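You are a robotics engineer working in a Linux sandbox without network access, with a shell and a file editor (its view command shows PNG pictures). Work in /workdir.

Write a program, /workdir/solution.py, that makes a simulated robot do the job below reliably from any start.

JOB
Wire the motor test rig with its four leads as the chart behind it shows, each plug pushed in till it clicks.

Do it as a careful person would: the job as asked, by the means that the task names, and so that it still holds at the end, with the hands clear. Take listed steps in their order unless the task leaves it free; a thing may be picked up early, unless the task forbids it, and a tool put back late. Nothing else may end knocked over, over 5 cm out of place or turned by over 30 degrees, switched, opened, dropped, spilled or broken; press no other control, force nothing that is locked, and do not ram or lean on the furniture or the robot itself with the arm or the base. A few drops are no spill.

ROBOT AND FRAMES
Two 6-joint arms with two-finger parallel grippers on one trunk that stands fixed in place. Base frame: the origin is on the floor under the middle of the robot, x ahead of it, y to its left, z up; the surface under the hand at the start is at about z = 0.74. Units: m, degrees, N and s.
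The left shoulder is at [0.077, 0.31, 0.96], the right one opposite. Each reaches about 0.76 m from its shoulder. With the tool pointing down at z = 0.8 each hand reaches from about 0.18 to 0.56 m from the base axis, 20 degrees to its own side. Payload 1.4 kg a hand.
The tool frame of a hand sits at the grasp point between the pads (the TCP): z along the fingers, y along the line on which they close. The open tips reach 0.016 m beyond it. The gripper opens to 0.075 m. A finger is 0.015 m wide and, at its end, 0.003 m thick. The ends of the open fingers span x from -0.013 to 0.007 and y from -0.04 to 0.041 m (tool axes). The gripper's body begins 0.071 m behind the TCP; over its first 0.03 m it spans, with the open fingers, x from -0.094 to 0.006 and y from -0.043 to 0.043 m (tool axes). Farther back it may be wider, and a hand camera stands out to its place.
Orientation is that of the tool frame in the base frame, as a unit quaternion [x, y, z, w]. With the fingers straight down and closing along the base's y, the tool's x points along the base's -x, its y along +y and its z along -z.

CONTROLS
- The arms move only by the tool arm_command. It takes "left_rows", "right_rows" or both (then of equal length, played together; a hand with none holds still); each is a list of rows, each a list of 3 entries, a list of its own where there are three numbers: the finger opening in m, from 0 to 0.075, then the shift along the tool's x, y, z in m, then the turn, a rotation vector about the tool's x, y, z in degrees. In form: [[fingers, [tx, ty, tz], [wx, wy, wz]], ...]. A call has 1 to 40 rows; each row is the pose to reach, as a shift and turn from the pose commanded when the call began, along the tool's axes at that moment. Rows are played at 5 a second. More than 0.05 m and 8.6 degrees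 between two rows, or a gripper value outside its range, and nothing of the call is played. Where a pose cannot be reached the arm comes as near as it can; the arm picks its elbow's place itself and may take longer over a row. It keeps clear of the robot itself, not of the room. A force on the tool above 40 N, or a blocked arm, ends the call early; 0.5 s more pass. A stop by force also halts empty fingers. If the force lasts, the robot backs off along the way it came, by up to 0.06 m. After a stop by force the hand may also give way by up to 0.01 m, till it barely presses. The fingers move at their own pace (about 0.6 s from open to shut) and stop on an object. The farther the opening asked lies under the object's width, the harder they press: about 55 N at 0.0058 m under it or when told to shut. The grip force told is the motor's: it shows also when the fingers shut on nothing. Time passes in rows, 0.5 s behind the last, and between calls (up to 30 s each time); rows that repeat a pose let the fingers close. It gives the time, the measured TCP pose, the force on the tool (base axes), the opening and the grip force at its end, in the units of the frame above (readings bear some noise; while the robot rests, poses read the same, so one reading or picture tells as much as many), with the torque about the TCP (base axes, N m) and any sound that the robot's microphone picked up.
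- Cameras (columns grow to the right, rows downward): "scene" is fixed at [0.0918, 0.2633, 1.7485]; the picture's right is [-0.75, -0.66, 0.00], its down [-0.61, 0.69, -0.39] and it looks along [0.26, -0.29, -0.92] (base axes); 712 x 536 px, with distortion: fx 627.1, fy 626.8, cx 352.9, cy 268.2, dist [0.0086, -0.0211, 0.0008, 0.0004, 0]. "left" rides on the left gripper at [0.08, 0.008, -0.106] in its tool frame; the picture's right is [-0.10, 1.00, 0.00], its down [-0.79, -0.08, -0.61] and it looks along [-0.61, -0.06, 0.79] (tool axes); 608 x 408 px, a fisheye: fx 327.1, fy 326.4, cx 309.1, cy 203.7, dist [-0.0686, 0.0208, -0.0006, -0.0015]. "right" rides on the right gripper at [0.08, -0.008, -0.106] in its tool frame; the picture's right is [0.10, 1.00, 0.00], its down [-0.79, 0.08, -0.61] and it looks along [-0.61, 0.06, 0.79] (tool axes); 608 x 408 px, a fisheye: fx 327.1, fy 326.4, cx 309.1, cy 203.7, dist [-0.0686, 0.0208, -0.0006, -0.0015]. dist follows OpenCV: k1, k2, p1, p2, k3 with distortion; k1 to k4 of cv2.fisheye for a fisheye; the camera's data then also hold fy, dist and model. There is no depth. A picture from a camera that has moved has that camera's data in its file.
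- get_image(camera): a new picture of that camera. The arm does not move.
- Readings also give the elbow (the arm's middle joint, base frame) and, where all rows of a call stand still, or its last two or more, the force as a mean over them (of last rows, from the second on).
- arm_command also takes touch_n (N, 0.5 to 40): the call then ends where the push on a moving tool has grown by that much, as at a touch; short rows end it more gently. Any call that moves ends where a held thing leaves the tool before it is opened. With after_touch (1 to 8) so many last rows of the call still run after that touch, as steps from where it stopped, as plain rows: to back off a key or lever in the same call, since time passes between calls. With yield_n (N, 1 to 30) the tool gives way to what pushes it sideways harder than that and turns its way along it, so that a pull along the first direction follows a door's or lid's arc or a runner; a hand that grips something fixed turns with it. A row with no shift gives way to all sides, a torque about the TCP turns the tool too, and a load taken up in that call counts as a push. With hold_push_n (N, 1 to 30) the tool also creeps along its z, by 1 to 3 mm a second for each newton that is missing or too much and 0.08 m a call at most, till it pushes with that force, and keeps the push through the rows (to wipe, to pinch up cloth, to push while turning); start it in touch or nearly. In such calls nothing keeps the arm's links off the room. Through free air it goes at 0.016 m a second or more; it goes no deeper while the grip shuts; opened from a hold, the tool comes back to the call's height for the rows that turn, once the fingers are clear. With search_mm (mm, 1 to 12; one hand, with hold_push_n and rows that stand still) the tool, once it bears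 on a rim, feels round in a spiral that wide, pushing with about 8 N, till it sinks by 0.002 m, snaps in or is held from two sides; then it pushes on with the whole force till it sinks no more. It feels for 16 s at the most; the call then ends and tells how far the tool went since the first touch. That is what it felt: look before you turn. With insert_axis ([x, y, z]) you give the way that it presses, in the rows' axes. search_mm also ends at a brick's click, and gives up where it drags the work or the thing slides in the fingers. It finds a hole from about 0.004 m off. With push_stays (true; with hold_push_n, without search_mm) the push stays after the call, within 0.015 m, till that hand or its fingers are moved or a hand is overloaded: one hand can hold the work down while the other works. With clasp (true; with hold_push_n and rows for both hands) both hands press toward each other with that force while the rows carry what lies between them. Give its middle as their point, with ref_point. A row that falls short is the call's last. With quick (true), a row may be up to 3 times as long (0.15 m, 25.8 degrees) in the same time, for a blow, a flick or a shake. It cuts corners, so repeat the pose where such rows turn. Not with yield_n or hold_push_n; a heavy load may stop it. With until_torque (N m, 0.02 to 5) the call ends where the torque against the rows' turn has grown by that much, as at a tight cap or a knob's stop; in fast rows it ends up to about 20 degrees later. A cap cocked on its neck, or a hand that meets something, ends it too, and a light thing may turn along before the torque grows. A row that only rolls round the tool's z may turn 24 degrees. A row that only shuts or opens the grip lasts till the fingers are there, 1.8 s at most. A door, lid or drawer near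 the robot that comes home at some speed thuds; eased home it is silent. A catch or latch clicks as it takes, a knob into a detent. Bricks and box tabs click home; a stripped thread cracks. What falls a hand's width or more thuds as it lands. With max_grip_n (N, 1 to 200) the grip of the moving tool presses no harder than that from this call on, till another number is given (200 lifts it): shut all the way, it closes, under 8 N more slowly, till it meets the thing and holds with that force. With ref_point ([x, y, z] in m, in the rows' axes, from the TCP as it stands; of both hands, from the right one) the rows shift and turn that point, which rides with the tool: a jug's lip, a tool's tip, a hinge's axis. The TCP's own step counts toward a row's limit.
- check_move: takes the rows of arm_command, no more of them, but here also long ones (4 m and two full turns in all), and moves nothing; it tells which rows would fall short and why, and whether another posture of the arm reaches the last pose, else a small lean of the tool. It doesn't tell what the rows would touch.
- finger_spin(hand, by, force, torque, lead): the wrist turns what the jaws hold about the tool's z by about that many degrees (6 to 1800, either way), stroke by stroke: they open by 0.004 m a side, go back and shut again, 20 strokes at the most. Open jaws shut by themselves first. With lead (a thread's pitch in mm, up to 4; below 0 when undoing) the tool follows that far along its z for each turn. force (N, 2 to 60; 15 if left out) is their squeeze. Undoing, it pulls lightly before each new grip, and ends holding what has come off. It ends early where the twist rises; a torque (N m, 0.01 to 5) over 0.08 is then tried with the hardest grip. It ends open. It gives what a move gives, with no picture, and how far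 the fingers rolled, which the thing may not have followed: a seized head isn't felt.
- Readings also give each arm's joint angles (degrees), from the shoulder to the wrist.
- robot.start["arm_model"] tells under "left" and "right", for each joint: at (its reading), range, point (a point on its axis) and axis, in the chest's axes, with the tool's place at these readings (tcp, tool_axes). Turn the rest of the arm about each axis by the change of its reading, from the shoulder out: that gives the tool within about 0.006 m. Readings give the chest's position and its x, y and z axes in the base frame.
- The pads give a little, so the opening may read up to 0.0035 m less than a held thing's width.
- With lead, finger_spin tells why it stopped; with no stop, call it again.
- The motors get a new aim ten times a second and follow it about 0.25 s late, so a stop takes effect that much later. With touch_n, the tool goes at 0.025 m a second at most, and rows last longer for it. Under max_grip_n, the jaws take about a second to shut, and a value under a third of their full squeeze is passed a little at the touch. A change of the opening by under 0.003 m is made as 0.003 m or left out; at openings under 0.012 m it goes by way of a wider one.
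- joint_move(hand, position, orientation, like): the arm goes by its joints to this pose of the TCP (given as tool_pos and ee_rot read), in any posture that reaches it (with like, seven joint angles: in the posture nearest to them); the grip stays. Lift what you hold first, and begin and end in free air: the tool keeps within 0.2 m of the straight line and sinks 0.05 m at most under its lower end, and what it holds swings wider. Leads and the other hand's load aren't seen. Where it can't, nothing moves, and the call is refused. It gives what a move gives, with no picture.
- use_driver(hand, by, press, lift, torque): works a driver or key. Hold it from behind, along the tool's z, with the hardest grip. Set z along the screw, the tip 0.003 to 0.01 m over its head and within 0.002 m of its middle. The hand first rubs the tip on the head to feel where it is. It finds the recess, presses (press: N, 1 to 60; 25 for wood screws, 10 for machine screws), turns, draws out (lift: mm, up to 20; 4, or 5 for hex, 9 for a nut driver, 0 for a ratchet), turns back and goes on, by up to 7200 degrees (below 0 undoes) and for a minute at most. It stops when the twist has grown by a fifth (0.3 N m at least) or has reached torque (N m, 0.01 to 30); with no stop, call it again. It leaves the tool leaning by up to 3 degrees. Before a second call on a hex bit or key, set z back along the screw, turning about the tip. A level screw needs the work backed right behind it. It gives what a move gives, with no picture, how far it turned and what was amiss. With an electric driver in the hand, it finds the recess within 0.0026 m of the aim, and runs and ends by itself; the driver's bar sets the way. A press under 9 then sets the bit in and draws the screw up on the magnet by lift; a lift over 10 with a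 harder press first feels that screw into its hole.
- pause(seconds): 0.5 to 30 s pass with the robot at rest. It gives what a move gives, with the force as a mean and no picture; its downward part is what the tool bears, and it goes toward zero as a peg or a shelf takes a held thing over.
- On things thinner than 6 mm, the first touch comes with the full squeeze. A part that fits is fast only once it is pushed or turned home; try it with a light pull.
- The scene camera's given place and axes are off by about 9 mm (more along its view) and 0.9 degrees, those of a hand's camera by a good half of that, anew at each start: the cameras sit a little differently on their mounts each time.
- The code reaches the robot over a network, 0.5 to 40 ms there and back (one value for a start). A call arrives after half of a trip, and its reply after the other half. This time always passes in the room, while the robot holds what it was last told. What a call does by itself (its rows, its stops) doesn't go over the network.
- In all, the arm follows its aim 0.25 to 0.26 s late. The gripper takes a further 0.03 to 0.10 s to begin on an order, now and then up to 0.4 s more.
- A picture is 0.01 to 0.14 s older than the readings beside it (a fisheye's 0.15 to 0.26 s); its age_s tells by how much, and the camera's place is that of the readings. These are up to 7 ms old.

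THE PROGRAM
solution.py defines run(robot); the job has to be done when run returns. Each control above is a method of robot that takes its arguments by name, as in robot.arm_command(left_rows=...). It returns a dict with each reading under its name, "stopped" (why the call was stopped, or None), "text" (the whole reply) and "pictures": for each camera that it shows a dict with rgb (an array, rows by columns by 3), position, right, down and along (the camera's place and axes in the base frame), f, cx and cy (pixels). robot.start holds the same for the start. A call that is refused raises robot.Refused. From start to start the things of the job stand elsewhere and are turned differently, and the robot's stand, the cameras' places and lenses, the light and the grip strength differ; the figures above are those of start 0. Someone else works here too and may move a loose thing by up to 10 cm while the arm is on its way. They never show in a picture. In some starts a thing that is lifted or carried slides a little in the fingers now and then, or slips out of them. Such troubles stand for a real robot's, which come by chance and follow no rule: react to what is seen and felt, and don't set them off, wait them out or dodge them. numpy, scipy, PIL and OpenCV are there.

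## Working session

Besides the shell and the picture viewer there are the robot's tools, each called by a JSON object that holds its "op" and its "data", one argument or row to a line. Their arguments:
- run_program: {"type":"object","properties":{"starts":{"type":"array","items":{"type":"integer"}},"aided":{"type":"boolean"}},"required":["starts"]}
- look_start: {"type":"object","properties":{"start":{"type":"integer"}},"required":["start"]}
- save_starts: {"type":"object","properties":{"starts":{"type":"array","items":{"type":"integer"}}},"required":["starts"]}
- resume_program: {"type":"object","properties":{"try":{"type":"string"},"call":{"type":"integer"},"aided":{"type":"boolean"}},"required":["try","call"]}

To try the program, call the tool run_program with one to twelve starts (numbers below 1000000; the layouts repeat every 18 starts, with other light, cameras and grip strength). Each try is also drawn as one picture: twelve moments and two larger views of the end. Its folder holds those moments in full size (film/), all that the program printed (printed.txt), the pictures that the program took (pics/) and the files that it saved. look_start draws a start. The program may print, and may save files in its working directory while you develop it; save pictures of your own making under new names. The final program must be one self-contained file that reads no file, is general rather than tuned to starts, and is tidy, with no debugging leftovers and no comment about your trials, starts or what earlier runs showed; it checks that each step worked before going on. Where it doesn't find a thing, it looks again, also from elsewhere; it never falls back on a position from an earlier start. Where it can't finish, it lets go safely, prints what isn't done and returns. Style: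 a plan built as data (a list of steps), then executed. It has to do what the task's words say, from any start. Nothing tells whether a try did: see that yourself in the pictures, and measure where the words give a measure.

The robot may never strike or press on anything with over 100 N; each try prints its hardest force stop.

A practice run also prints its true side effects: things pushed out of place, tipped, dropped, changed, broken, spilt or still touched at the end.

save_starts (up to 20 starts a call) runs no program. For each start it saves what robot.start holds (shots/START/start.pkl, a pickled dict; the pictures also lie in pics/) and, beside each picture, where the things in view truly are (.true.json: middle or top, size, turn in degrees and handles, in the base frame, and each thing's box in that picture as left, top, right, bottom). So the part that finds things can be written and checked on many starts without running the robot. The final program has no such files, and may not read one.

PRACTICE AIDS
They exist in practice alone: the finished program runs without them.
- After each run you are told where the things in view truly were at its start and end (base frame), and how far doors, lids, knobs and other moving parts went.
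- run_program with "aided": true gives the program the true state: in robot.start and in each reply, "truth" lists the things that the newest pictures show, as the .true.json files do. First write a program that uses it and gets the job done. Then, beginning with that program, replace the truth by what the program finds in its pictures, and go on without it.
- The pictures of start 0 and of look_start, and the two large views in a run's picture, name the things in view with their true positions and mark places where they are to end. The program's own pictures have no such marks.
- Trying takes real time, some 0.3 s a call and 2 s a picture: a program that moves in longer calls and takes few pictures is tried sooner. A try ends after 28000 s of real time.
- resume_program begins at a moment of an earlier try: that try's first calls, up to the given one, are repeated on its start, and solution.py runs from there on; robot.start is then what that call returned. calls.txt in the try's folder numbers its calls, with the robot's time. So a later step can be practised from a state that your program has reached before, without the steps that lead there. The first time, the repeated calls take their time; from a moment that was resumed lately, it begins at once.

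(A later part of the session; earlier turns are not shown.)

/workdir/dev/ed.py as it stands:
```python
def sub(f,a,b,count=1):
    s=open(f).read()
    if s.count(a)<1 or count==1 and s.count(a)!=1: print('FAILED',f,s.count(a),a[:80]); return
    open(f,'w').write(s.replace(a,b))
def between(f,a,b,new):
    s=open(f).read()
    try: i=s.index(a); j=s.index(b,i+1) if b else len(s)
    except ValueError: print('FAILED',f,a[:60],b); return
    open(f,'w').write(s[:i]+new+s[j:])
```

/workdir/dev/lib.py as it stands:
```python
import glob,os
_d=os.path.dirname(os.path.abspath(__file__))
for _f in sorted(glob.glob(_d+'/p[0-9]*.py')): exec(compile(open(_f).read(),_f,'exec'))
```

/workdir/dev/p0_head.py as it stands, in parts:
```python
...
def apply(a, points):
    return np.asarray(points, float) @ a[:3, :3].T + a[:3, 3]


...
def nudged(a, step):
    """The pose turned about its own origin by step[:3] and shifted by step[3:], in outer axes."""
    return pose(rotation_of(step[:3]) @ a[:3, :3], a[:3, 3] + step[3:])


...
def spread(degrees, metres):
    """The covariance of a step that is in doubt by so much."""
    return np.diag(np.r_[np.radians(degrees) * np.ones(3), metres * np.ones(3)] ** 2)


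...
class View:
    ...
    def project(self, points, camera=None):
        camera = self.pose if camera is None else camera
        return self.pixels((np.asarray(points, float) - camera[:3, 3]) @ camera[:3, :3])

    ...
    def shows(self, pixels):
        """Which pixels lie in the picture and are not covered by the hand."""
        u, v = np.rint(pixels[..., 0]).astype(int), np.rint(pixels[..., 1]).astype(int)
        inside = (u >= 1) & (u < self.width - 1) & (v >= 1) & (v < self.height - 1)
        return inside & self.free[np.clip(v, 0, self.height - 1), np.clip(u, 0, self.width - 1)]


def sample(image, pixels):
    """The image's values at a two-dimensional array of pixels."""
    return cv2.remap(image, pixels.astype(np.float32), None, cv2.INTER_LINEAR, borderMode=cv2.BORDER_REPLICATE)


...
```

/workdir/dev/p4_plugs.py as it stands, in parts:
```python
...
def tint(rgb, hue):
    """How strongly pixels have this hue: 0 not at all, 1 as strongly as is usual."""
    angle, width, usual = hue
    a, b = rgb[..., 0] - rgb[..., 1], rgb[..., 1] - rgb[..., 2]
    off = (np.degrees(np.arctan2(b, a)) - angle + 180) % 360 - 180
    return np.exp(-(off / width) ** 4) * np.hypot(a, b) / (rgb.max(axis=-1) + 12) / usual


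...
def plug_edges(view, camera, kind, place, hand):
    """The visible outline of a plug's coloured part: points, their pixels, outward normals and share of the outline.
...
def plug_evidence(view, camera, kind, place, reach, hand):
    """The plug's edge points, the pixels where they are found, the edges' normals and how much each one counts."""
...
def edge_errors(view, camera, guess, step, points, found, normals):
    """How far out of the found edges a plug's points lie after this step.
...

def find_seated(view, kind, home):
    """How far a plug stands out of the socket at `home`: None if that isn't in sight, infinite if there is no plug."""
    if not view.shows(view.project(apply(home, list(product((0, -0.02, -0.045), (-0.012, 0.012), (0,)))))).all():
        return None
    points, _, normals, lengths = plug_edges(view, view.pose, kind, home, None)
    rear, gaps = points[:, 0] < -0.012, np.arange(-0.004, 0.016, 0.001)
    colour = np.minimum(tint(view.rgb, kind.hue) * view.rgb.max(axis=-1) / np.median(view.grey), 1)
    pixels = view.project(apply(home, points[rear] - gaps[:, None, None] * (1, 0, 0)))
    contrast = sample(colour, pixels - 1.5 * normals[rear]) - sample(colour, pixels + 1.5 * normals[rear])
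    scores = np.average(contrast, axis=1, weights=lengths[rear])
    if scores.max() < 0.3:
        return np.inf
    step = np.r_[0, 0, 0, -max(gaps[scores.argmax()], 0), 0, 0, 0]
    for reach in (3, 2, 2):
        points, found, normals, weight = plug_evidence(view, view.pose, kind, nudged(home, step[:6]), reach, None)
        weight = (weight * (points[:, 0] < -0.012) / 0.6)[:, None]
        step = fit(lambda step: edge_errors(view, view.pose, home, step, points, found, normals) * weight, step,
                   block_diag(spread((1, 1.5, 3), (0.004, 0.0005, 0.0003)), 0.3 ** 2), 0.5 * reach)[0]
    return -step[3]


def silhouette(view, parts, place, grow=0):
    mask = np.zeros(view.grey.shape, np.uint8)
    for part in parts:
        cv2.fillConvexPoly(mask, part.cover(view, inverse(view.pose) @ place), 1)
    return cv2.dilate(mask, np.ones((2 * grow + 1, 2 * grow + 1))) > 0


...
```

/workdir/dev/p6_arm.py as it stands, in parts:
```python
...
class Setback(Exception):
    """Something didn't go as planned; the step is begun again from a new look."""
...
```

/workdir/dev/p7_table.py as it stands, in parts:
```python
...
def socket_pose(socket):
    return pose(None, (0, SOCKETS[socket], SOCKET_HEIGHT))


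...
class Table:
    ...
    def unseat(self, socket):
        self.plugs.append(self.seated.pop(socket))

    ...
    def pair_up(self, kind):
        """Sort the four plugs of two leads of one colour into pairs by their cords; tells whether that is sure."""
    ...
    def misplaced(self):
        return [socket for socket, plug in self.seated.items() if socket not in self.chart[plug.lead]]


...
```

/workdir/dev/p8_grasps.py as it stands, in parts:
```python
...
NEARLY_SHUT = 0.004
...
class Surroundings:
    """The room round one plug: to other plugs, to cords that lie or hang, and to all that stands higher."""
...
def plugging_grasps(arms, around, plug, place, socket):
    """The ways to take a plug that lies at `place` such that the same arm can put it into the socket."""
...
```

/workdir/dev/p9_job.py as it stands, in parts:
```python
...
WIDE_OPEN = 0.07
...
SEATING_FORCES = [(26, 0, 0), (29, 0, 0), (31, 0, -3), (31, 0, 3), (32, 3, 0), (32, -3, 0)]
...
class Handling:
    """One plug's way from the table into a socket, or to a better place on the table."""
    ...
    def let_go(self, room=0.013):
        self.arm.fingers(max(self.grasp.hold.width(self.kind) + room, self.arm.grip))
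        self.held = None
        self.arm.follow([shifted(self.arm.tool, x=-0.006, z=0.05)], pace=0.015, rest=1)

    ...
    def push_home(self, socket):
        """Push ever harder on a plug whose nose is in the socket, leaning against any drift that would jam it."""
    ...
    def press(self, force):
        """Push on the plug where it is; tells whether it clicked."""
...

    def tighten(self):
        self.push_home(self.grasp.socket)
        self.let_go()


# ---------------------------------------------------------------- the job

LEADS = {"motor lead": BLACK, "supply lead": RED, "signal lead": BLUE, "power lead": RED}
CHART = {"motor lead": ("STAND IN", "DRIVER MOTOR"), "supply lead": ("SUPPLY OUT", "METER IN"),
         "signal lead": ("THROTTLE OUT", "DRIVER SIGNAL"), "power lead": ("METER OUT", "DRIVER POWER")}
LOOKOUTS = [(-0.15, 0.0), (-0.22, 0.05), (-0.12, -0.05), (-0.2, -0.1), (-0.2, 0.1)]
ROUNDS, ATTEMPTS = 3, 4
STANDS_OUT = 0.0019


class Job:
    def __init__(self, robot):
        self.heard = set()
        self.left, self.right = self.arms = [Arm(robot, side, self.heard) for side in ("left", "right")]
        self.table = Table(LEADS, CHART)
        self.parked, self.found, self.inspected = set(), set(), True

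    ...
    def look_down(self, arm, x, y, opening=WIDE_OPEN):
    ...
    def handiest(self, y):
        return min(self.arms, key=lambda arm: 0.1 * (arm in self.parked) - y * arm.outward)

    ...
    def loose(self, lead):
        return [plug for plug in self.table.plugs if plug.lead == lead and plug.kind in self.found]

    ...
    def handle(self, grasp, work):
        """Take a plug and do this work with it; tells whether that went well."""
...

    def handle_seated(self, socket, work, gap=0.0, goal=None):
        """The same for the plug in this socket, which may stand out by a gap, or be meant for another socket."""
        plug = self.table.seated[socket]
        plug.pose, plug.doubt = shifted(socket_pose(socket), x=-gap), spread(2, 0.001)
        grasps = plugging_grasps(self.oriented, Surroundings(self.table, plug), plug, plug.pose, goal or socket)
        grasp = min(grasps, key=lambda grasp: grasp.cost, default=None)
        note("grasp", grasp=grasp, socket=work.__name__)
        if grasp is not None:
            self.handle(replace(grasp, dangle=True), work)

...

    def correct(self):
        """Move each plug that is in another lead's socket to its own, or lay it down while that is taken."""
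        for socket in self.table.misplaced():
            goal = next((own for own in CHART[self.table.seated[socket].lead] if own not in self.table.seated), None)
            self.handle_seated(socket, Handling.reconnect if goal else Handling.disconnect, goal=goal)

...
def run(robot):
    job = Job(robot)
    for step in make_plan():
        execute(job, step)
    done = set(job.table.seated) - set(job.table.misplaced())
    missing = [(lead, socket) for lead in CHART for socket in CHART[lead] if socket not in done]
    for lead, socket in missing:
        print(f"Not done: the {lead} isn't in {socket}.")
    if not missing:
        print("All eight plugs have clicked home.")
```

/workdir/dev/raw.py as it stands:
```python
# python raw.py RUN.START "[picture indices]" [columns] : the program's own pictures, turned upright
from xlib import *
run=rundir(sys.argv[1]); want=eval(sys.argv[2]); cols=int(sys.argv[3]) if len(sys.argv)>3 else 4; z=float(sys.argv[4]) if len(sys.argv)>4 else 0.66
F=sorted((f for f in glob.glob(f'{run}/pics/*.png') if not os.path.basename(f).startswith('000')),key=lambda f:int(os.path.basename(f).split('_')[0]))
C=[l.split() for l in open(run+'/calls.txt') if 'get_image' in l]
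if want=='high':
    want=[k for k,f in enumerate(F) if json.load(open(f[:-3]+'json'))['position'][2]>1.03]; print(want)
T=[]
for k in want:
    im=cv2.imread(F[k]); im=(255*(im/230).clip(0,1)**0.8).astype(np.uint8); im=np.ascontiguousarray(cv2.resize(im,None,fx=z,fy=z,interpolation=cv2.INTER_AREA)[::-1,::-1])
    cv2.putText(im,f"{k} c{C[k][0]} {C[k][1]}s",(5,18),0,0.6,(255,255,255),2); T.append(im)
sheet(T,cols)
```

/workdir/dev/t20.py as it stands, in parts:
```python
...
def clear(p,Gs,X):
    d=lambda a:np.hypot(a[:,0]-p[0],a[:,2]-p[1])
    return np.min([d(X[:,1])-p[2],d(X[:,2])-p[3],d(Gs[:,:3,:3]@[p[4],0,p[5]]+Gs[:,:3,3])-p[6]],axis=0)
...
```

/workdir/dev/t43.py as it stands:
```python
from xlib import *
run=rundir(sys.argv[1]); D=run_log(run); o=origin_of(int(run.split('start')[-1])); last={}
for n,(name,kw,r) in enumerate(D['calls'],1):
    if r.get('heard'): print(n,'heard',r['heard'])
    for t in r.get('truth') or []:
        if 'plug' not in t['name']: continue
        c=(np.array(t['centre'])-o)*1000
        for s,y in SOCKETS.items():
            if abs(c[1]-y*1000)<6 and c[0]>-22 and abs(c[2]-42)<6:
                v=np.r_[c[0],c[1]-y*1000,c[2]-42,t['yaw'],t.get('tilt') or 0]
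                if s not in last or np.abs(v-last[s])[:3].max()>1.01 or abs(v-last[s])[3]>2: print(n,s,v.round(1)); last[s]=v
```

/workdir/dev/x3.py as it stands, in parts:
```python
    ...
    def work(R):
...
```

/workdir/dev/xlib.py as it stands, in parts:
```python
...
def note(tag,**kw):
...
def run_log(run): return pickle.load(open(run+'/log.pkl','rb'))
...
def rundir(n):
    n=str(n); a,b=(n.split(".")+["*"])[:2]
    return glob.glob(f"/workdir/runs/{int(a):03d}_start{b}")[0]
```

```bash
cd /workdir/dev; cat > e.py <<'E'
from ed import *
between('p4_plugs.py','def find_seated(','def silhouette(','''def shows_socket(view, home):
    return view.shows(view.project(apply(home, list(product((0, -0.02, -0.045), (-0.012, 0.012), (0,)))))).all()


def find_seated(view, kind, home):
    """The step by which a plug is drawn or swung out of its pose `home` in a socket; None if there is no plug."""
    points, _, normals, lengths = plug_edges(view, view.pose, kind, home, None)
    rear = points[:, 0] < -0.012
    steps = np.array([(0, 0, swing, -gap, -0.008 * swing, 0, 0)
                      for swing, gap in product(np.radians(np.arange(-15, 16, 3)), np.arange(-0.001, 0.016, 0.001))])
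    colour = np.minimum(tint(view.rgb, kind.hue) * view.rgb.max(axis=-1) / np.median(view.grey), 1)
    pixels = view.project(np.array([apply(nudged(home, step[:6]), points[rear]) for step in steps]))
    contrast = sample(colour, pixels - 1.5 * normals[rear]) - sample(colour, pixels + 1.5 * normals[rear])
    scores = np.average(contrast, axis=1, weights=lengths[rear])
    if scores.max() < 0.3:
        return None
    step = steps[scores.argmax()]
    for reach in (3, 2, 2):
        points, found, normals, weight = plug_evidence(view, view.pose, kind, nudged(home, step[:6]), reach, None)
        weight = (weight * (points[:, 0] < -0.012) / 0.6)[:, None]
        step = fit(lambda step: edge_errors(view, view.pose, home, step, points, found, normals) * weight, step,
                   block_diag(spread((1, 1.5, 8), (0.004, 0.001, 0.0003)), 0.3 ** 2), 0.5 * reach)[0]
    return step[:6]


''')
f='p9_job.py'
sub(f,'''    def tighten(self):
        self.push_home(self.grasp.socket)
        self.let_go()
''','''    def tighten(self):
        if not self.push_home(self.grasp.socket):
            raise Setback(f"the plug didn't click in {self.grasp.socket}")
        self.let_go()

    def straighten(self):
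        self.press(SEATING_FORCES[0])
        self.let_go()
''')
sub(f,'STANDS_OUT = 0.0019\n','''# How far a plug's rear may stand out of place, to the front and to the side, and from where on its catch has let go.
STANDS_OUT, ASKEW, UNLATCHED = 0.0019, 0.0028, 0.0033
''')
sub(f,'self.parked, self.found, self.inspected = set(), set(), True','self.parked, self.found, self.unlatched, self.inspected = set(), set(), set(), True')
between(f,'    def handle_seated(','    def correct(self):','''    def handle_seated(self, socket, work, place=None, goal=None):
        """The same for the plug in this socket, which may be a little out of place, or be meant for another socket."""
        plug = self.table.seated[socket]
        plug.pose, plug.doubt = socket_pose(socket) if place is None else place, spread(2, 0.001)
        grasps = plugging_grasps(self.oriented, Surroundings(self.table, plug), plug, plug.pose, goal or socket)
        grasp = min(grasps, key=lambda grasp: grasp.cost, default=None)
        note("grasp", grasp=grasp, socket=work.__name__)
        return grasp is not None and self.handle(replace(grasp, dangle=True), work)

    def inspect(self):
        """Look at every filled socket and follow the cords between them; a plug that is gone counts as loose."""
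        if self.inspected:
            return
        self.heard.clear()
        self.unlatched.clear()
        readings = {socket: [] for socket in self.table.seated}
        for y, ((x, aside), opening) in product((0.13, -0.13), zip(LOOKOUTS, (WIDE_OPEN, NEARLY_SHUT, WIDE_OPEN))):
            view = self.look_down(self.handiest(y), x, y + aside, opening)
            for socket, plug in self.table.seated.items():
                if view and shows_socket(view, socket_pose(socket)):
                    readings[socket].append(find_seated(view, plug.kind, socket_pose(socket)))
        for kind in self.found:
            self.table.pair_up(kind)
        self.inspected = True
        note("inspect", gaps=" ".join(f"{np.median([-g[3] for g in v if g is not None] or [1]) * 1000:.1f}" for k, v in readings.items()))
        for socket, steps in readings.items():
            seen = [step for step in steps if step is not None]
            if seen:
                self.set_right(socket, nudged(socket_pose(socket), np.median(seen, axis=0)))
            elif steps:
                self.table.unseat(socket)

    def set_right(self, socket, place):
        """Push the plug home again if it stands out or askew."""
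        rear = (-self.table.seated[socket].kind.body[0], 0, 0)
        out, aside, _ = apply(socket_pose(socket), rear) - apply(place, rear)
        if out > UNLATCHED:
            if not self.handle_seated(socket, Handling.tighten, place):
                self.unlatched.add(socket)
        elif out > STANDS_OUT or abs(aside) > ASKEW:
            self.handle_seated(socket, Handling.straighten, place)

''')
sub(f,'done = set(job.table.seated) - set(job.table.misplaced())','done = set(job.table.seated) - set(job.table.misplaced()) - job.unlatched')
E
python e.py; grep -n "handle_seated\|plug.pose" p9_job.py | sed -n 1,60p | cut -c1-150 | grep -v note; cat p8_grasps.py
```

```text
37:            arm.watch(self.plug.pose, doubt + spread((2, 2, 5), (0.002, 0.004, 0.001)))
40:                arm.watch(self.plug.pose, doubt)
42:        self.view, view.pose, self.plug.pose = view, arm.camera_for(arm.errors), arm.plug_for(arm.errors)
47:        hold, place, view = self.grasp.hold, self.plug.pose, self.view
72:        return shifted(self.grasp.tool(self.plug.pose), y=aside, z=height)
79:        arm.watch(self.plug.pose, self.plug.doubt + spread(2, 0.0015))
102:            if max(abs(miss @ self.plug.pose[:3, 0]), miss[2]) < tolerance:
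115:        middle = apply(inverse(arm.tool) @ self.plug.pose, (hold.along, 0, 0)) * (1, 0, 1)
116:        along = unit(self.plug.pose[:3, 0] @ arm.tool[:3, :3] * (1, 0, 1))
128:        arm, step = self.arm, -0.022 * self.plug.pose[:2, 0]
130:            step = (np.clip(LOOP_EXIT - self.plug.pose[0, 3], 0, 0.015), 0)
151:        self.plug.pose = self.place
365:        expected = min((plug.pose[1, 3] for plug in plugs), key=lambda y: abs(y - SOCKETS[socket]))
414:            self.handle_seated(filled[0], Handling.reconnect)
452:    def handle_seated(self, socket, work, place=None, goal=None):
455:        plug.pose, plug.doubt = socket_pose(socket) if place is None else place, spread(2, 0.001)
456:        grasps = plugging_grasps(self.oriented, Surroundings(self.table, plug), plug, plug.pose, goal or socket)
489:            if not self.handle_seated(socket, Handling.tighten, place):
492:            self.handle_seated(socket, Handling.straighten, place)
498:            self.handle_seated(socket, Handling.reconnect if goal else Handling.disconnect, goal=goal)
# ---------------------------------------------------------------- choosing how to take a plug

@dataclass(frozen=True)
class Hold:
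    """A way to take a lying plug: the hand's lean, its place along the plug, and whether it faces the cord.

    Fingers that come down turned by `skew` turn the plug with them as they shut.
    """
    pitch: float
    along: float
    price: float
    backward: bool = False
    skew: float = 0.0

    @property
    def on_body(self):
        return self.along > -0.03

    def width(self, kind):
        return kind.body[1] if self.on_body else 0.008

    def tool(self, kind, place, aside=0.0):
        """The tool at a plug in this place: upright, and with its fingertips no lower than the plug's underside."""
        lean, dip = np.radians(self.pitch), np.clip(np.degrees(-place[2, 0]), -5, 10)
        middle = apply(place, (self.along, 0, 0))
        middle[2] = max(middle[2] - kind.body[2] / 2, -0.0008)
        height = 0.0014 + FINGER[0][0] * np.cos(lean) + FINGER_BACK * np.sin(lean)
        return (pose(turn("yz", (dip, heading_of(place))), middle)
                @ hand_pose((0, aside, height), self.pitch, 180 * self.backward + self.skew))

    def enclosed(self, kind, place, opening, aside, cord_at):
        """How much of a cord that runs beside the plug lies inside the open fingers: 0 none of it, 1 all of it."""
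        widths = [0.0]
        for side in (1, -1) if self.on_body else ():
            inner, outer = kind.body[1] / 2 + 0.001, opening / 2 + side * aside
            gap = [[(self.along + x, side * y, 0.003 - kind.body[2] / 2) for y in np.linspace(inner, outer, 8)]
                   for x in (-0.008, -0.004, 0.0, 0.002)]
            widths.append((outer - inner) * cord_at(apply(place, gap)).mean(axis=1).min())
        return min(max(widths) / 0.003, 1.0)


PLUGGING_HOLDS = [Hold(38, -0.0238, 0.0), Hold(44, -0.0245, 0.05), Hold(32, -0.0228, 0.08),
                  Hold(38, -0.0238, 0.3, skew=13), Hold(38, -0.0238, 0.3, skew=-13)]
CARRYING_HOLDS = [Hold(25, -0.020, 0.0), Hold(0, -0.015, 0.02), Hold(0, -0.013, 0.06, True),
                  Hold(25, -0.044, 0.15), Hold(0, -0.043, 0.15), Hold(0, -0.038, 0.2, True),
                  Hold(25, -0.07, 0.6), Hold(25, -0.1, 0.9)]
# How much wider than the plug the fingers open, and how far off its middle they come down.
STRADDLES = [(0.020, 0), (0.013, 0), (0.008, 0), (0.014, 0.0035), (0.014, -0.0035)]
NEARLY_SHUT = 0.004
HANGING_REACH = 0.2
CAMERA_HOUSING = ((0.062, 0.108), (-0.026, 0.026), (-0.135, -0.092))
# Where a springy cord lets a plug lie still beside the lead's other end: how far aside, behind and turned away.
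RESTING = [(0.14, 0.075, 43), (0.155, 0.087, 50), (0.17, 0.098, 56), (0.185, 0.11, 62), (0.2, 0.12, 68)]
BRUSH, DETOUR, CROSSING, RETRY, HOPELESS = 0.15, 0.9, 1.0, 0.4, 3.5


@dataclass
class Grasp:
    plug: Plug
    arm: Arm
    hold: Hold
    aside: float
    opening: float
    cost: float
    socket: str = None  # the socket that the plug goes straight into
    target: np.ndarray = None  # or else the place where it is laid down
    entry: float = None  # how far to the left the fingers come down shut, if they have to brush a cord aside
    in_loop: bool = False  # whether the plug lies inside the loop of a finished lead
    dangle: bool = False  # whether its lead is lifted till it hangs free
    wary: bool = False  # whether the fingers stay open if a cord lies between them

    def tool(self, place):
        return self.hold.tool(self.plug.kind, place, self.aside)


@lru_cache(None)
def hand_points(opening, whole=True):
    """Points along the edges of the fingers and, for the whole hand, of their rail and the camera; in tool axes."""
    parts = gripper(opening) + [block(*CAMERA_HOUSING)] if whole else gripper(opening)[:-1]
    return np.concatenate([np.linspace(a, b, 7) for part in parts for a, b in part.ends])


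def risk(clearance):
    return np.exp(-clearance / 0.002)


class Surroundings:
    """The room round one plug: to other plugs, to cords that lie or hang, and to all that stands higher."""

    def __init__(self, table, plug):
        self.kind, nothing = plug.kind, [np.zeros(GRID.shape[:2], bool)]
        others = [other.footprint() for other in table.plugs if other is not plug and other.pose is not None]
        self.plugs = clearances(np.any(others + nothing, axis=0))
        self.cords = clearances(np.any([table.cords[other.kind] for other in table.plugs] + nothing, axis=0))
        self.strands = np.array([SOCKETS[socket] for socket, other in table.seated.items() if other is not plug])
        self.loops = [(SOCKETS[a], SOCKETS[b]) for a, b in product(table.seated, repeat=2)
                      if SOCKETS[a] < SOCKETS[b] and table.seated[a].lead == table.seated[b].lead]
        self.boxes = np.array(FIXTURES + [((-length, 0), (y - half, y + half), (0, SOCKET_HEIGHT + 0.006))
                                          for y in self.strands for length, half in ((0.03, 0.011), (0.042, 0.004))])

    def headroom(self, points):
        return np.maximum(self.boxes[..., 0] - points[:, None], points[:, None] - self.boxes[..., 1]).max(-1).min()

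    def strand_room(self, points):
        """How near the lower ones of these points come to the cords that hang straight out from the filled sockets."""
        low = points[(points[:, 2] < SOCKET_HEIGHT + 0.004) & (points[:, 0] > -HANGING_REACH)]
        return np.abs(low[:, 1, None] - self.strands).min(initial=0.1)

    def in_loop(self, place):
        return any(right < apply(place, (-0.02, 0, 0))[1] < left for right, left in self.loops)

    def needs_brush(self, tool, opening):
        fingers = np.concatenate([hand_points(round(opening * part, 4), False) for part in (1, 0.5, 0)])
        return self.strand_room(apply(tool, fingers)) < 0.008

    def grasp_risk(self, place, hold, extra, aside):
        """The risk of fingers that come down like this hitting something, or of a cord getting between them."""
        tool = hold.tool(self.kind, place, aside)
        points = apply(tool, hand_points(round(hold.width(self.kind) + extra, 4)))
        low = points[points[:, 2] < tool[2, 3] - 0.005]
        local = apply(inverse(place), low)
        inside = 0.006 if hold.on_body else 0.009
        swept = [apply(place, local * (1, part, 1))[np.abs(local[:, 1] * part) > inside] for part in (1, 0.75, 0.5)]
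        cords = self.cords[cells(np.concatenate(swept))].min(initial=1.0)
        play = extra / 2 - abs(aside) - 0.012 * abs(np.sin(np.radians(hold.skew)))
        enclosed = hold.enclosed(self.kind, place, hold.width(self.kind) + extra, aside,
                                 lambda points: self.cords[cells(points)] == 0)
        return (risk(play) + risk(self.plugs[cells(low)].min()) + 0.4 * risk(cords) + enclosed
                + 2 * risk(self.headroom(points) - 0.001) + BRUSH * risk(self.strand_room(points)))

    def best_straddle(self, place, hold):
        cost, extra, aside = min((self.grasp_risk(place, hold, *straddle), *straddle) for straddle in STRADDLES)
        return cost + hold.price, hold.width(self.kind) + extra, aside

    def best_entry(self, grasp):
        """Where shut fingers can come down between the hanging cords; None if none is in the open fingers' way."""
        tool = grasp.tool(grasp.plug.pose)

        def cost(aside):
            points = apply(shifted(tool, y=aside, z=0.013), hand_points(NEARLY_SHUT, False))
            outside = not self.strands.min() < tool[1, 3] + aside < self.strands.max()
            return (4 * abs(aside) + np.exp(-self.strand_room(points) / 0.012) + 0.35 * outside
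                    + 2 * risk(self.headroom(points)))

        return min(np.arange(-0.06, 0.061, 0.004), key=cost) if self.needs_brush(tool, grasp.opening) else None

    def crowding(self, place):
        patch = np.array([(x, y, 0) for x in np.arange(-0.036, 0.013, 0.004) for y in np.arange(-0.02, 0.021, 0.004)])
        index = cells(apply(place, patch))
        return risk(self.plugs[index].min()) + risk(self.cords[index]).mean() ** 0.5


def plugging_grasps(arms, around, plug, place, socket):
    """The ways to take a plug that lies at `place` such that the same arm can put it into the socket."""
    for hold in PLUGGING_HOLDS:
        cost, opening, aside = around.best_straddle(place, hold)
        for arm in arms:
            strains = [arm.strain(hold.tool(plug.kind, place)),
                       arm.strain(replace(hold, skew=0).tool(plug.kind, socket_pose(socket)))]
            if max(strains) < 1:
                yield Grasp(plug, arm, hold, aside, opening, cost + sum(strains), socket=socket)


def resting_places(plug, other_end):
    """Poses on the table in which a plug stays when it is let go, and what speaks against each."""
    level = pose(turn("z", heading_of(other_end.pose)), other_end.pose[:3, 3] * (1, 1, 0))
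    natural = np.sign(apply(inverse(level), plug.pose[:3, 3])[1])
    for (aside, behind, away), side, slack in product(RESTING, (1, -1), (0, -0.015, 0.015)):
        place = level @ pose(turn("z", side * away), (slack - behind, side * aside, plug.kind.body[2] / 2))
        if -0.26 < place[0, 3] < -0.05 and abs(place[1, 3]) < 0.26:
            yield place, CROSSING * (side != natural) + 5 * abs(slack)


def handy_spots(arms, around, plug, other_end, socket):
    """Places to lay a plug so that it can be taken for its socket, each with its cost; the best first."""
    spots = []
    for place, cost in resting_places(plug, other_end):
        onward = min((grasp.cost for grasp in plugging_grasps(arms, around, plug, place, socket)), default=np.inf)
        spots.append((cost + onward + around.crowding(place) + distance(place, plug.pose), place))
    return sorted(spots, key=lambda spot: spot[0])


def carrying_grasps(arms, around, plug, spots):
    """The ways to take a plug and lay it on the best of these spots that the hand can reach."""
    for hold, arm in product(CARRYING_HOLDS, arms):
        strain = arm.strain(hold.tool(plug.kind, plug.pose))
        if strain < 1:
            cost, opening, aside = around.best_straddle(plug.pose, hold)
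            for onward, place in spots:
                if arm.strain(hold.tool(plug.kind, place)) < 0.5:
                    yield Grasp(plug, arm, hold, aside, opening, DETOUR + cost + strain + 0.5 * onward, target=place)
                    break


def choose_grasp(arms, table, plugs, socket, failed):
    """The best way to bring one of these plugs to the socket, or at least nearer to it.

    Of two loose ends the one nearer to the socket leads the way, so that the other trails without the cord looping.
    That doesn't matter for a lead that is lifted till it hangs free, as one is whose cord crosses another.
    """
    def behind(plug):
        other_end = table.other_end(plug)
        return other_end in table.plugs and (
            abs(plug.pose[1, 3] - SOCKETS[socket]) > abs(other_end.pose[1, 3] - SOCKETS[socket]) + 0.02)

    def price(grasp):
        return grasp.cost + CROSSING * behind(grasp.plug) * (0.3 if entangled[grasp.plug] else 1) + RETRY * sum(
            (plug is grasp.plug) * (1 + (hold == grasp.hold)) / 2 for plug, hold in failed
            if (hold in PLUGGING_HOLDS) == (grasp.target is None))

    rooms = {plug: Surroundings(table, plug) for plug in plugs}
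    entangled = {plug: table.entangled(plug) for plug in plugs}
    grasps = [grasp for plug in plugs for grasp in plugging_grasps(arms, rooms[plug], plug, plug.pose, socket)]
    if min(map(price, grasps), default=np.inf) > DETOUR:
        for plug, around in rooms.items():
            spots = handy_spots(arms, around, plug, table.other_end(plug), socket)
            grasps += carrying_grasps(arms, around, plug, spots)
    grasp = min((grasp for grasp in grasps if grasp.cost < HOPELESS), key=price, default=None)
    if grasp is not None:
        grasp.entry, grasp.in_loop = rooms[grasp.plug].best_entry(grasp), rooms[grasp.plug].in_loop(grasp.plug.pose)
        grasp.dangle, grasp.wary = entangled[grasp.plug] or behind(grasp.plug), len(failed) < 2
    return grasp


def fallback_place(table, grasp, place):
    """Where to lay down a plug that is held at `place`: where it lay before, unless its whole lead has come along."""
    plug, around = grasp.plug, Surroundings(table, grasp.plug)
    if plug.pose[0, 3] < -0.01 and (distance(place, plug.pose) < 0.15 or table.other_end(plug) not in table.plugs):
        return plug.pose
    spots = [lying(plug.kind, x, place[1, 3] + aside, 0)
             for x, aside in product(np.arange(-0.12, -0.05, 0.02), np.arange(-0.03, 0.031, 0.01))]
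    return min(spots, key=lambda spot: around.crowding(spot) + distance(spot, place)
               + min(grasp.arm.strain(grasp.tool(spot)), 2))


def room_making_move(plugs, middle):
    """The next plug and place that bring the left of these two plugs onto the line y = `middle`, well forward.

    None if it is there already, or far enough away.
    """
    def sleeve(plug):
        return apply(plug.pose, (-0.03, 0, 0)) - (0, middle, 0)

    if len(plugs) < 2:
        return None
    right, left = sorted(plugs, key=lambda plug: sleeve(plug)[1])
    if abs(sleeve(left)[1]) > 0.08 or abs(sleeve(left)[1]) < 0.008 and sleeve(left)[0] > -0.125:
        return None
    plug, aside = (right, -0.058) if sleeve(right)[1] > -0.047 else (left, 0.0)
    place = pose(turn("z", 0.6 * heading_of(plug.pose)), (np.clip(sleeve(plug)[0], -0.112, -0.1), middle + aside, 0))
    return plug, place @ pose(None, (0.03, 0, plug.kind.body[2] / 2))
```

```bash
cd /workdir/dev; tail -2 /workdir/runs/043_start1001/calls.txt | cut -c1-200; python -c "import lib"
```

```text
1005 1880.7 s get_image
1006 1887.2 s arm_command
```

{"op": "resume_program", "data": {
  "try": "043_start1001",
  "call": 1006,
  "aided": true
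}}

```text
start 1001: the program ran to its end; ended at 2227 s after 138 calls; force stops 1, the hardest at 40 N; side effects: none; picture: runs/044_start1001/film.png
truly, at the start (base frame, m): red lead middle [0.308, 0.076, 0.743]; red lead plug middle [0.418, 0.061, 0.745], turned -119.0 degrees; red lead plug middle [0.39, 0.01, 0.745], turned -119.0 degrees; red lead middle [0.299, -0.231, 0.743]; red lead plug middle [0.407, -0.237, 0.745], turned -109.0 degrees; red lead plug middle [0.389, -0.292, 0.745], turned -109.0 degrees; blue lead middle [0.292, -0.078, 0.743]; blue lead plug middle [0.395, -0.037, 0.746], turned -83.0 degrees; blue lead plug middle [0.402, -0.094, 0.746], turned -83.0 degrees; black lead middle [0.24, 0.156, 0.743]; black lead plug middle [0.347, 0.175, 0.745], turned -96.0 degrees; black lead plug middle [0.341, 0.117, 0.745], turned -96.0 degrees; arm board middle [0.397, -0.425, 0.748], turned -90.0 degrees; orange motor arm middle [0.3, -0.423, 0.771], turned -88.0 degrees; blue motor arm middle [0.365, -0.423, 0.771], turned -89.0 degrees; orange motor arm middle [0.429, -0.423, 0.771], turned -91.0 degrees
truly, at the end (base frame, m): red lead middle [0.377, -0.046, 0.766]; red lead plug middle [0.477, -0.104, 0.782], turned 90.0 degrees; red lead plug middle [0.477, 0.001, 0.782], turned 90.0 degrees; red lead middle [0.379, 0.125, 0.763]; red lead plug middle [0.476, 0.187, 0.783], turned -95.0 degrees; red lead plug middle [0.474, 0.053, 0.783], turned -98.0 degrees; blue lead middle [0.386, 0.03, 0.788]; blue lead plug middle [0.479, -0.054, 0.782], turned -91.0 degrees; blue lead plug middle [0.479, 0.11, 0.782], turned -90.0 degrees; black lead middle [0.372, -0.191, 0.773]; black lead plug middle [0.477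, -0.154, 0.782], turned -90.0 degrees; black lead plug middle [0.475, -0.23, 0.783], turned -91.0 degrees; orange motor arm middle [0.3, -0.423, 0.771], turned -88.0 degrees; blue motor arm middle [0.365, -0.423, 0.771], turned -89.0 degrees; orange motor arm middle [0.429, -0.423, 0.771], turned -91.0 degrees; arm board middle [0.397, -0.425, 0.748], turned -90.0 degrees
misplaced []
seated {'STAND IN': 'motor lead', 'DRIVER MOTOR': 'motor lead', 'SUPPLY OUT': 'supply lead', 'METER IN': 'supply lead', 'THROTTLE OUT': 'signal lead', 'DRIVER SIGNAL': 'signal lead', 'METER OUT': 'power lead', 'DRIVER POWER': 'power lead'}
seen in:6 calls 138 t 2227 cpu 23 setbacks 0 dabs 0 snaps 0
```

```bash
cd /workdir/dev; cut -c1-150 /workdir/runs/044_start1001/notes.txt | grep -v survey; python t43.py 44; sed -n '/    def push(/,/^    def /p' p6_arm.py
```

```text
48 pairs scores=[7, 0, 0] leads=sup sup pow pow
48 inspect gaps=1000.0 1000.0 1000.0 1000.0 1000.0 1000.0 1000.0 1000.0
1 DRIVER POWER [-13.   0.   0.  90.  91.]
1 METER OUT [-13.   0.   0.  90.  90.]
1 SUPPLY OUT [-14.   2.   1. -95.  88.]
1 METER IN [-16.   2.   1. -98.  88.]
1 DRIVER SIGNAL [-11.   0.   0. -91.  90.]
1 THROTTLE OUT [-11.   0.   0. -90.  90.]
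1 DRIVER MOTOR [-13.   0.   0. -90.  91.]
1 STAND IN [-15.   -0.4   1.  -91.   87. ]
    def push(self, goal, point, force):
        """Exert this force for a moment, and ease off again."""
        force = np.array(force, float)
        light, firm = self.pressing(goal, point, force / abs(force[0])), self.pressing(goal, point, force)
        self.send(list(np.linspace(light, firm, int(abs(force[0]) / 5) + 2)) + [firm, firm, light, light])

    def fingers(self, opening):
```

```bash
cd /workdir/dev; cut -c1-150 /workdir/runs/044_start1001/notes.txt | head -30; sed -n 1,277p p6_arm.py | cut -c1-130 | grep -v "note("
```

```text
48 pairs scores=[7, 0, 0] leads=sup sup pow pow
48 inspect gaps=1000.0 1000.0 1000.0 1000.0 1000.0 1000.0 1000.0 1000.0
122 survey m19 
128 survey m9 
134 survey m8 
class Friction:
    """How far each joint rests from its command: `centre - band` after turning forward, else `centre + band`."""

    def __init__(self):
        self.values = np.c_[np.zeros(6), [0.35, 1.4, 1.1, 0.8, 0.7, 0.85]]
        self.cover = np.array([np.diag([doubt, doubt]) ** 2 for doubt in (0.1, 0.4, 0.3, 0.2, 0.15, 0.15)])

    def lead(self, ways):
        """How far the command has to run ahead of joints that turn these ways."""
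        return ways * self.values[:, 1] - self.values[:, 0]

    def learn(self, travel, ways, lead, sliding):
        drift = np.minimum(0.04 * np.sqrt(travel) + 0.03, 0.3) * np.array([0.3, 1, 1, 0.5, 0.4, 0.4])
        self.cover += drift[:, None, None] ** 2 * np.diag([0.3, 1.0])
        surprise = lead - self.lead(ways)
        for j in np.flatnonzero(sliding | (ways * surprise > 0)):
            slopes = np.array([-1.0, ways[j]])
            gain = self.cover[j] @ slopes / (slopes @ self.cover[j] @ slopes + 0.02 ** 2)
            self.values[j] += gain * surprise[j]
            self.cover[j] -= np.outer(gain, slopes @ self.cover[j])
        self.values[:, 1] = np.clip(self.values[:, 1], 0.1, 3.0)

    def reset_centre(self, doubt):
        self.values[:, 0] = 0
        self.cover = np.array([np.diag([doubt, 0.25]) ** 2] * 6)


class Setback(Exception):
    """Something didn't go as planned; the step is begun again from a new look."""


class Arm:
    """One arm with its camera. Poses are true ones in the rig frame, as far as the pictures have taught them.

    `errors` holds what is being learnt: the joints' offsets, the rig's place, the camera's place on the hand, and
    the place of the plug that the hand is about to take.
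    """

    def __init__(self, robot, side, heard):
        self.robot, self.side, self.heard, self.outward = robot, side, heard, 1 if side == "left" else -1
        start = robot.start
        self.chain = Chain(start["arm_model"][side], pose(np.array(start["chest axes"]).T, start["chest position"]))
        self.read(start)
        self.command, self.grip, self.seen_at = self.angles, min(self.opening, 0.075), self.angles
        self.friction, self.adrift = Friction(), True
        view = View(start["pictures"][side])
        self.nominal_mount = inverse(self.chain.forward(self.angles)[0]) @ view.reported
        self.errors, self.cover = np.zeros(24), block_diag(np.diag(DOUBTS ** 2), LYING_DOUBT)
        self.watched, self.knows_rig = np.eye(4), False
        self.find_fingers(view)

    def read(self, reply):
        tool = pose(Rotation.from_quat(reply[self.side + "_ee_rot"]).as_matrix(), reply[self.side + "_tool_pos"])
        self.angles = self.chain.solve(tool, np.array(reply[self.side + "_joint angles"])[self.chain.moving])[0]
        self.opening = reply[self.side + "_opening"]
        self.listen(reply)

    def listen(self, reply):
        self.heard.update(re.findall("[a-z]+", str(reply.get("heard") or "")))

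    # ---- where things are

    def rig(self, errors):
        return nudged(pose(None, BENCH), errors[6:12])

    def tool_for(self, errors):
        return inverse(self.rig(errors)) @ self.chain.forward(self.angles + errors[:6])[0]

    def mount_for(self, errors):
        return nudged(self.nominal_mount, errors[12:18])

    def camera_for(self, errors):
        return self.tool_for(errors) @ self.mount_for(errors)

    def plug_for(self, errors):
        return nudged(self.watched, errors[18:])

    @property
    def tool(self):
        return self.tool_for(self.errors)

    @property
    def mount(self):
        return self.mount_for(self.errors)

    def angles_for(self, goal, near):
        return self.chain.solve(self.rig(self.errors) @ goal, near + self.errors[:6], JOINT_STOPS)[0] - self.errors[:6]

    def strain(self, goal):
        """How awkward a pose is for this arm: 0 with room to spare, 1 or more where it is out of reach."""
        angles, reached = self.chain.solve(self.rig(self.errors) @ goal, EASY_POSTURE * [self.outward, 1, 1, 1, 1, 1])
        room = np.minimum(angles - self.chain.limits[:, 0], self.chain.limits[:, 1] - angles)
        tight = max((1 - room / JOINT_MARGINS).max(), -self.chain.body_room(angles) / 0.012)
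        return float(np.exp(tight)) if reached else np.inf

    # ---- looking

    def learn(self, predict, measure):
        """Correct the errors by a pose that `measure(guess, covariance)` finds; it gives None where it finds none."""
        guess = predict(self.errors)
        slopes = np.array([difference(predict(self.errors + probe), guess) / 1e-4 for probe in 1e-4 * np.eye(24)]).T
        before = slopes @ self.cover @ slopes.T
        found = measure(guess, before)
        if found is None:
            return False
        gain = self.cover @ slopes.T @ np.linalg.inv(before)
        self.errors = self.errors + gain @ difference(found[0], guess)
        for _ in range(2):
            self.errors += gain @ difference(found[0], predict(self.errors))
        self.cover = self.cover - gain @ (before - found[1]) @ gain.T
        return True

    def find_fingers(self, view):
        def measure(guess, cover):
            mount, rest, share = find_mount(view, guess, cover, self.opening)
            return (mount, rest) if share > 0.45 else None
        return self.learn(self.mount_for, measure)

    def find_rig(self, view):
        def measure(guess, cover):
            if np.trace(cover[3:, 3:]) < 0.015 ** 2:
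                camera, rest, view.marks = fine_camera(view, guess, cover, guess)
            if len(view.marks) < 5:
                camera, rest, view.marks = fine_camera(view, guess, cover, rough_camera(view, guess, cover))
            return (camera, rest) if len(view.marks) >= 3 else None
        return self.learn(self.camera_for, measure)

    def watch(self, place, doubt):
        self.watched, self.errors[18:] = place, 0
        self.cover = block_diag(self.cover[:18, :18], doubt)

    def find_plug(self, view, kind, least):
        """Find the watched plug again. Seen from several heights it is placed in space, and it steadies the hand."""
        def measure(guess, cover):
            rough = rough_plug(view, np.eye(4), kind, guess, cover + spread(3, 0.002))
            place, rest, share = fine_plug(view, np.eye(4), kind, guess, cover, rough)
            return (place, rest) if share > least else None
        self.cover[18:, 18:] += spread(0.7, 0.0003)
        return self.learn(lambda errors: inverse(self.camera_for(errors)) @ self.plug_for(errors), measure)

    def look(self, fingers=False):
        """Take a picture and work out where it was taken from."""
        reply = self.robot.get_image(camera=self.side)
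        self.listen(reply)
        view = View(reply["pictures"][self.side])
        self.cover[:6, :6] += np.diag(0.04 ** 2 + 0.06 ** 2 * np.minimum(np.abs(self.angles - self.seen_at), 30))
        self.seen_at = self.angles
        if fingers:
            self.find_fingers(view)
        view.free &= ~hand_mask(view, self.mount, self.opening)
        self.find_rig(view)
        view.pose = self.camera_for(self.errors)
        return view

    def forget_rig(self):
        self.errors[:12] = 0
        self.cover = block_diag(np.diag(DOUBTS[:12] ** 2), self.cover[12:, 12:])

    # ---- moving

    def rows_between(self, last, command):
        """Joint commands that lead from one to the other in steps short enough for a row."""
        step = difference(self.chain.forward(command)[0], self.chain.forward(last)[0])
        if np.linalg.norm(step[3:]) < 0.048 and np.degrees(np.linalg.norm(step[:3])) < 8.3:
            return [command]
        middle = (last + command) / 2
        return self.rows_between(last, middle) + self.rows_between(middle, command)

    def send(self, commands):
        """Play joint commands as rows. Gives None if they ran to their end, else the reply that says otherwise."""
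        steps = [step for pair in zip([self.command] + commands, commands) for step in self.rows_between(*pair)]
        for first in range(0, len(steps), 40):
            origin = inverse(self.chain.forward(self.command)[0])
            shifts = [origin @ self.chain.forward(step)[0] for step in steps[first:first + 40]]
            turns = [Rotation.from_matrix(shift[:3, :3]).as_rotvec(degrees=True) for shift in shifts]
            rows = [[self.grip, shift[:3, 3].tolist(), vector.tolist()] for shift, vector in zip(shifts, turns)]
            try:
                reply = self.robot.arm_command(**{self.side + "_rows": rows})
            except self.robot.Refused as refusal:
                raise Setback(f"a move was refused: {refusal}") from refusal
            self.read(reply)
            if reply["stopped"] or "out of reach" in reply["text"]:
                self.command, self.adrift = self.angles, True
                self.friction.reset_centre(1.0)
                return reply
            self.command = steps[first:first + 40][-1]
        return None

    def anchor(self):
        """Rows build on the last command, which is known only roughly after a stop; a move by joints sets it afresh."""
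        tool = self.chain.forward(self.command)[0]
        like = np.zeros(7)
        like[self.chain.moving] = self.command
        try:
            self.read(self.robot.joint_move(hand=self.side, position=tool[:3, 3].tolist(), like=like.tolist(),
                                            orientation=Rotation.from_matrix(tool[:3, :3]).as_quat().tolist()))
        except self.robot.Refused:
            return
        self.adrift = False
        self.friction.reset_centre(0.15)

    def play(self, track, rest=3, daring=1.0, free=True):
        """Take the joints along this track, with the command leading them as their friction asks."""
        start = self.angles
        lead, ways, turned_at, commands = self.command - start, np.zeros(6), start, []
        for before, after in zip([start] + track, track):
            new_ways = np.where(np.abs(after - before) > 0.02, np.sign(after - before), ways)
            turned_at, ways = np.where(new_ways != ways, before, turned_at), new_ways
            wanted = self.friction.lead(ways)
            lead = np.where(ways != 0, wanted - (1 - daring) * np.clip(wanted - lead, -2, 2) / 2, lead)
            commands.append(after + lead)
        amiss = self.send(commands + commands[-1:] * rest)
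        if amiss and amiss["stopped"]:
            raise Setback(f"the {self.side} arm was stopped")
        if free and not amiss:
            self.friction.learn(np.abs(self.angles - start), ways, self.command - self.angles,
                                ways * (self.angles - turned_at) > 0.1)

    def follow(self, goals, pace=0.03, **manner):
        """Move straight through these poses at `pace` metres a row."""
        track, here = [self.angles], self.tool
        for goal in goals:
            step = difference(goal, here)
            count = int(max(np.linalg.norm(step[3:]) / pace, np.degrees(np.linalg.norm(step[:3])) / 6)) + 1
            for part in np.arange(1, count + 1) / count:
                track.append(self.angles_for(nudged(here, part * step), track[-1]))
            here = goal
        self.play(track[1:], **manner)

    def travel(self, goal, level, pace=0.03):
        """Rise to this level, cross over and come down to the goal."""
        up, over = (shifted(place, z=max(0, level - place[2, 3])) for place in (self.tool, goal))
        self.follow([up, up, over, over, goal], pace)
        if self.adrift and goal[2, 3] > 0.2:
            self.anchor()
        self.settle(goal, 0.02)
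        if distance(self.tool, goal) > 0.03:
            raise Setback(f"the {self.side} hand didn't get where it was sent")

    def settle(self, goal, within):
        """Top up a move through free air till the hand rests at the goal or gets no nearer."""
        gap = np.inf
        while within < distance(self.tool, goal) < 0.8 * gap:
            gap = distance(self.tool, goal)
            self.follow([goal], rest=2, daring=0.85)

    def dab(self, goal, free=False):
        """Draw back and creep forward to the goal, every joint arriving from one side so that it rests exactly."""
        end = self.angles_for(goal, self.angles)
        begin = self.angles_for(shifted(goal, x=-0.012), end)
        run_up = np.where(end >= begin, 1, -1) * np.maximum(0, 0.5 - np.abs(end - begin) / 2)
        clear = self.angles_for(shifted(self.tool, x=-0.006), self.angles)
        creep = [begin + (end - begin) * part - run_up * max(0, 1 - 2 * part) for part in np.linspace(0, 1, 9)]
        self.play([clear, clear, creep[0]] + creep, rest=1, free=free)

    def pressing(self, goal, point, force):
        """The command under which the soft joints rest at the goal while `point` (tool axes) exerts this force."""
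        angles = self.angles_for(goal, self.angles)
        ways = np.clip((self.angles_for(shifted(goal, x=0.002 * np.sign(force[0])), angles) - angles) / 0.05, -1, 1)
        tool, slopes = self.chain.forward(angles + self.errors[:6])
        push = self.rig(self.errors)[:3, :3] @ force
        torques = np.degrees(slopes).T @ np.r_[np.cross(tool[:3, :3] @ point, push), push]
        return angles + self.friction.lead(ways) + torques / STIFFNESS

    def push(self, goal, point, force):
        """Exert this force for a moment, and ease off again."""
        force = np.array(force, float)
        light, firm = self.pressing(goal, point, force / abs(force[0])), self.pressing(goal, point, force)
        self.send(list(np.linspace(light, firm, int(abs(force[0]) / 5) + 2)) + [firm, firm, light, light])

    def fingers(self, opening):
        self.grip = opening
        self.send([self.command] * 4)
```

```bash
cd /workdir/dev; python - <<'E'
from xlib import *
D=run_log(rundir(44))
for n,(name,kw,r) in enumerate(D['calls'][:24],1):
    side=kw.get('camera') or kw.get('hand') or ('left' if 'left_rows' in kw else 'right')
    print(n,name,side,r.get(side+'_tool_pos'),r.get(side+'_opening'),r.get('stopped'))
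E
python raw.py 44 "[-40,-39,-38,-37,-3,-2]" 3 1
```

```text
1 get_image left None None None
2 get_image right None None None
3 pause right [0.2768, -0.4463, 0.9926] 0.0699 None
4 arm_command left [0.2793, 0.4494, 0.992] 0.0695 None
5 joint_move left [0.279, 0.4497, 0.9897] 0.0695 None
6 arm_command right [0.3472, -0.1504, 0.9737] 0.0034 None
7 joint_move right [0.3483, -0.1507, 0.9721] 0.0034 None
8 get_image right None None None
9 arm_command right [0.2797, -0.4511, 0.9829] 0.0034 None
10 arm_command left [0.3484, 0.1088, 0.9692] 0.003 None
11 get_image left None None None
12 arm_command left [0.28, 0.4502, 0.9868] 0.003 None
13 arm_command right [0.2794, -0.0992, 0.9739] 0.0034 None
14 get_image right None None None
15 arm_command right [0.2794, -0.4482, 0.9886] 0.0034 None
16 arm_command left [0.2797, 0.1588, 0.9709] 0.003 None
17 get_image left None None None
18 arm_command left [0.2777, 0.4534, 0.9896] 0.003 None
19 arm_command right [0.3819, -0.1986, 0.9692] 0.0034 None
20 get_image right None None None
21 arm_command right [0.2794, -0.4492, 0.9899] 0.0034 None
22 arm_command left [0.3786, 0.0989, 0.9731] 0.003 None
23 get_image left None None None
24 arm_command left [0.2801, 0.451, 0.9889] 0.003 None
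```

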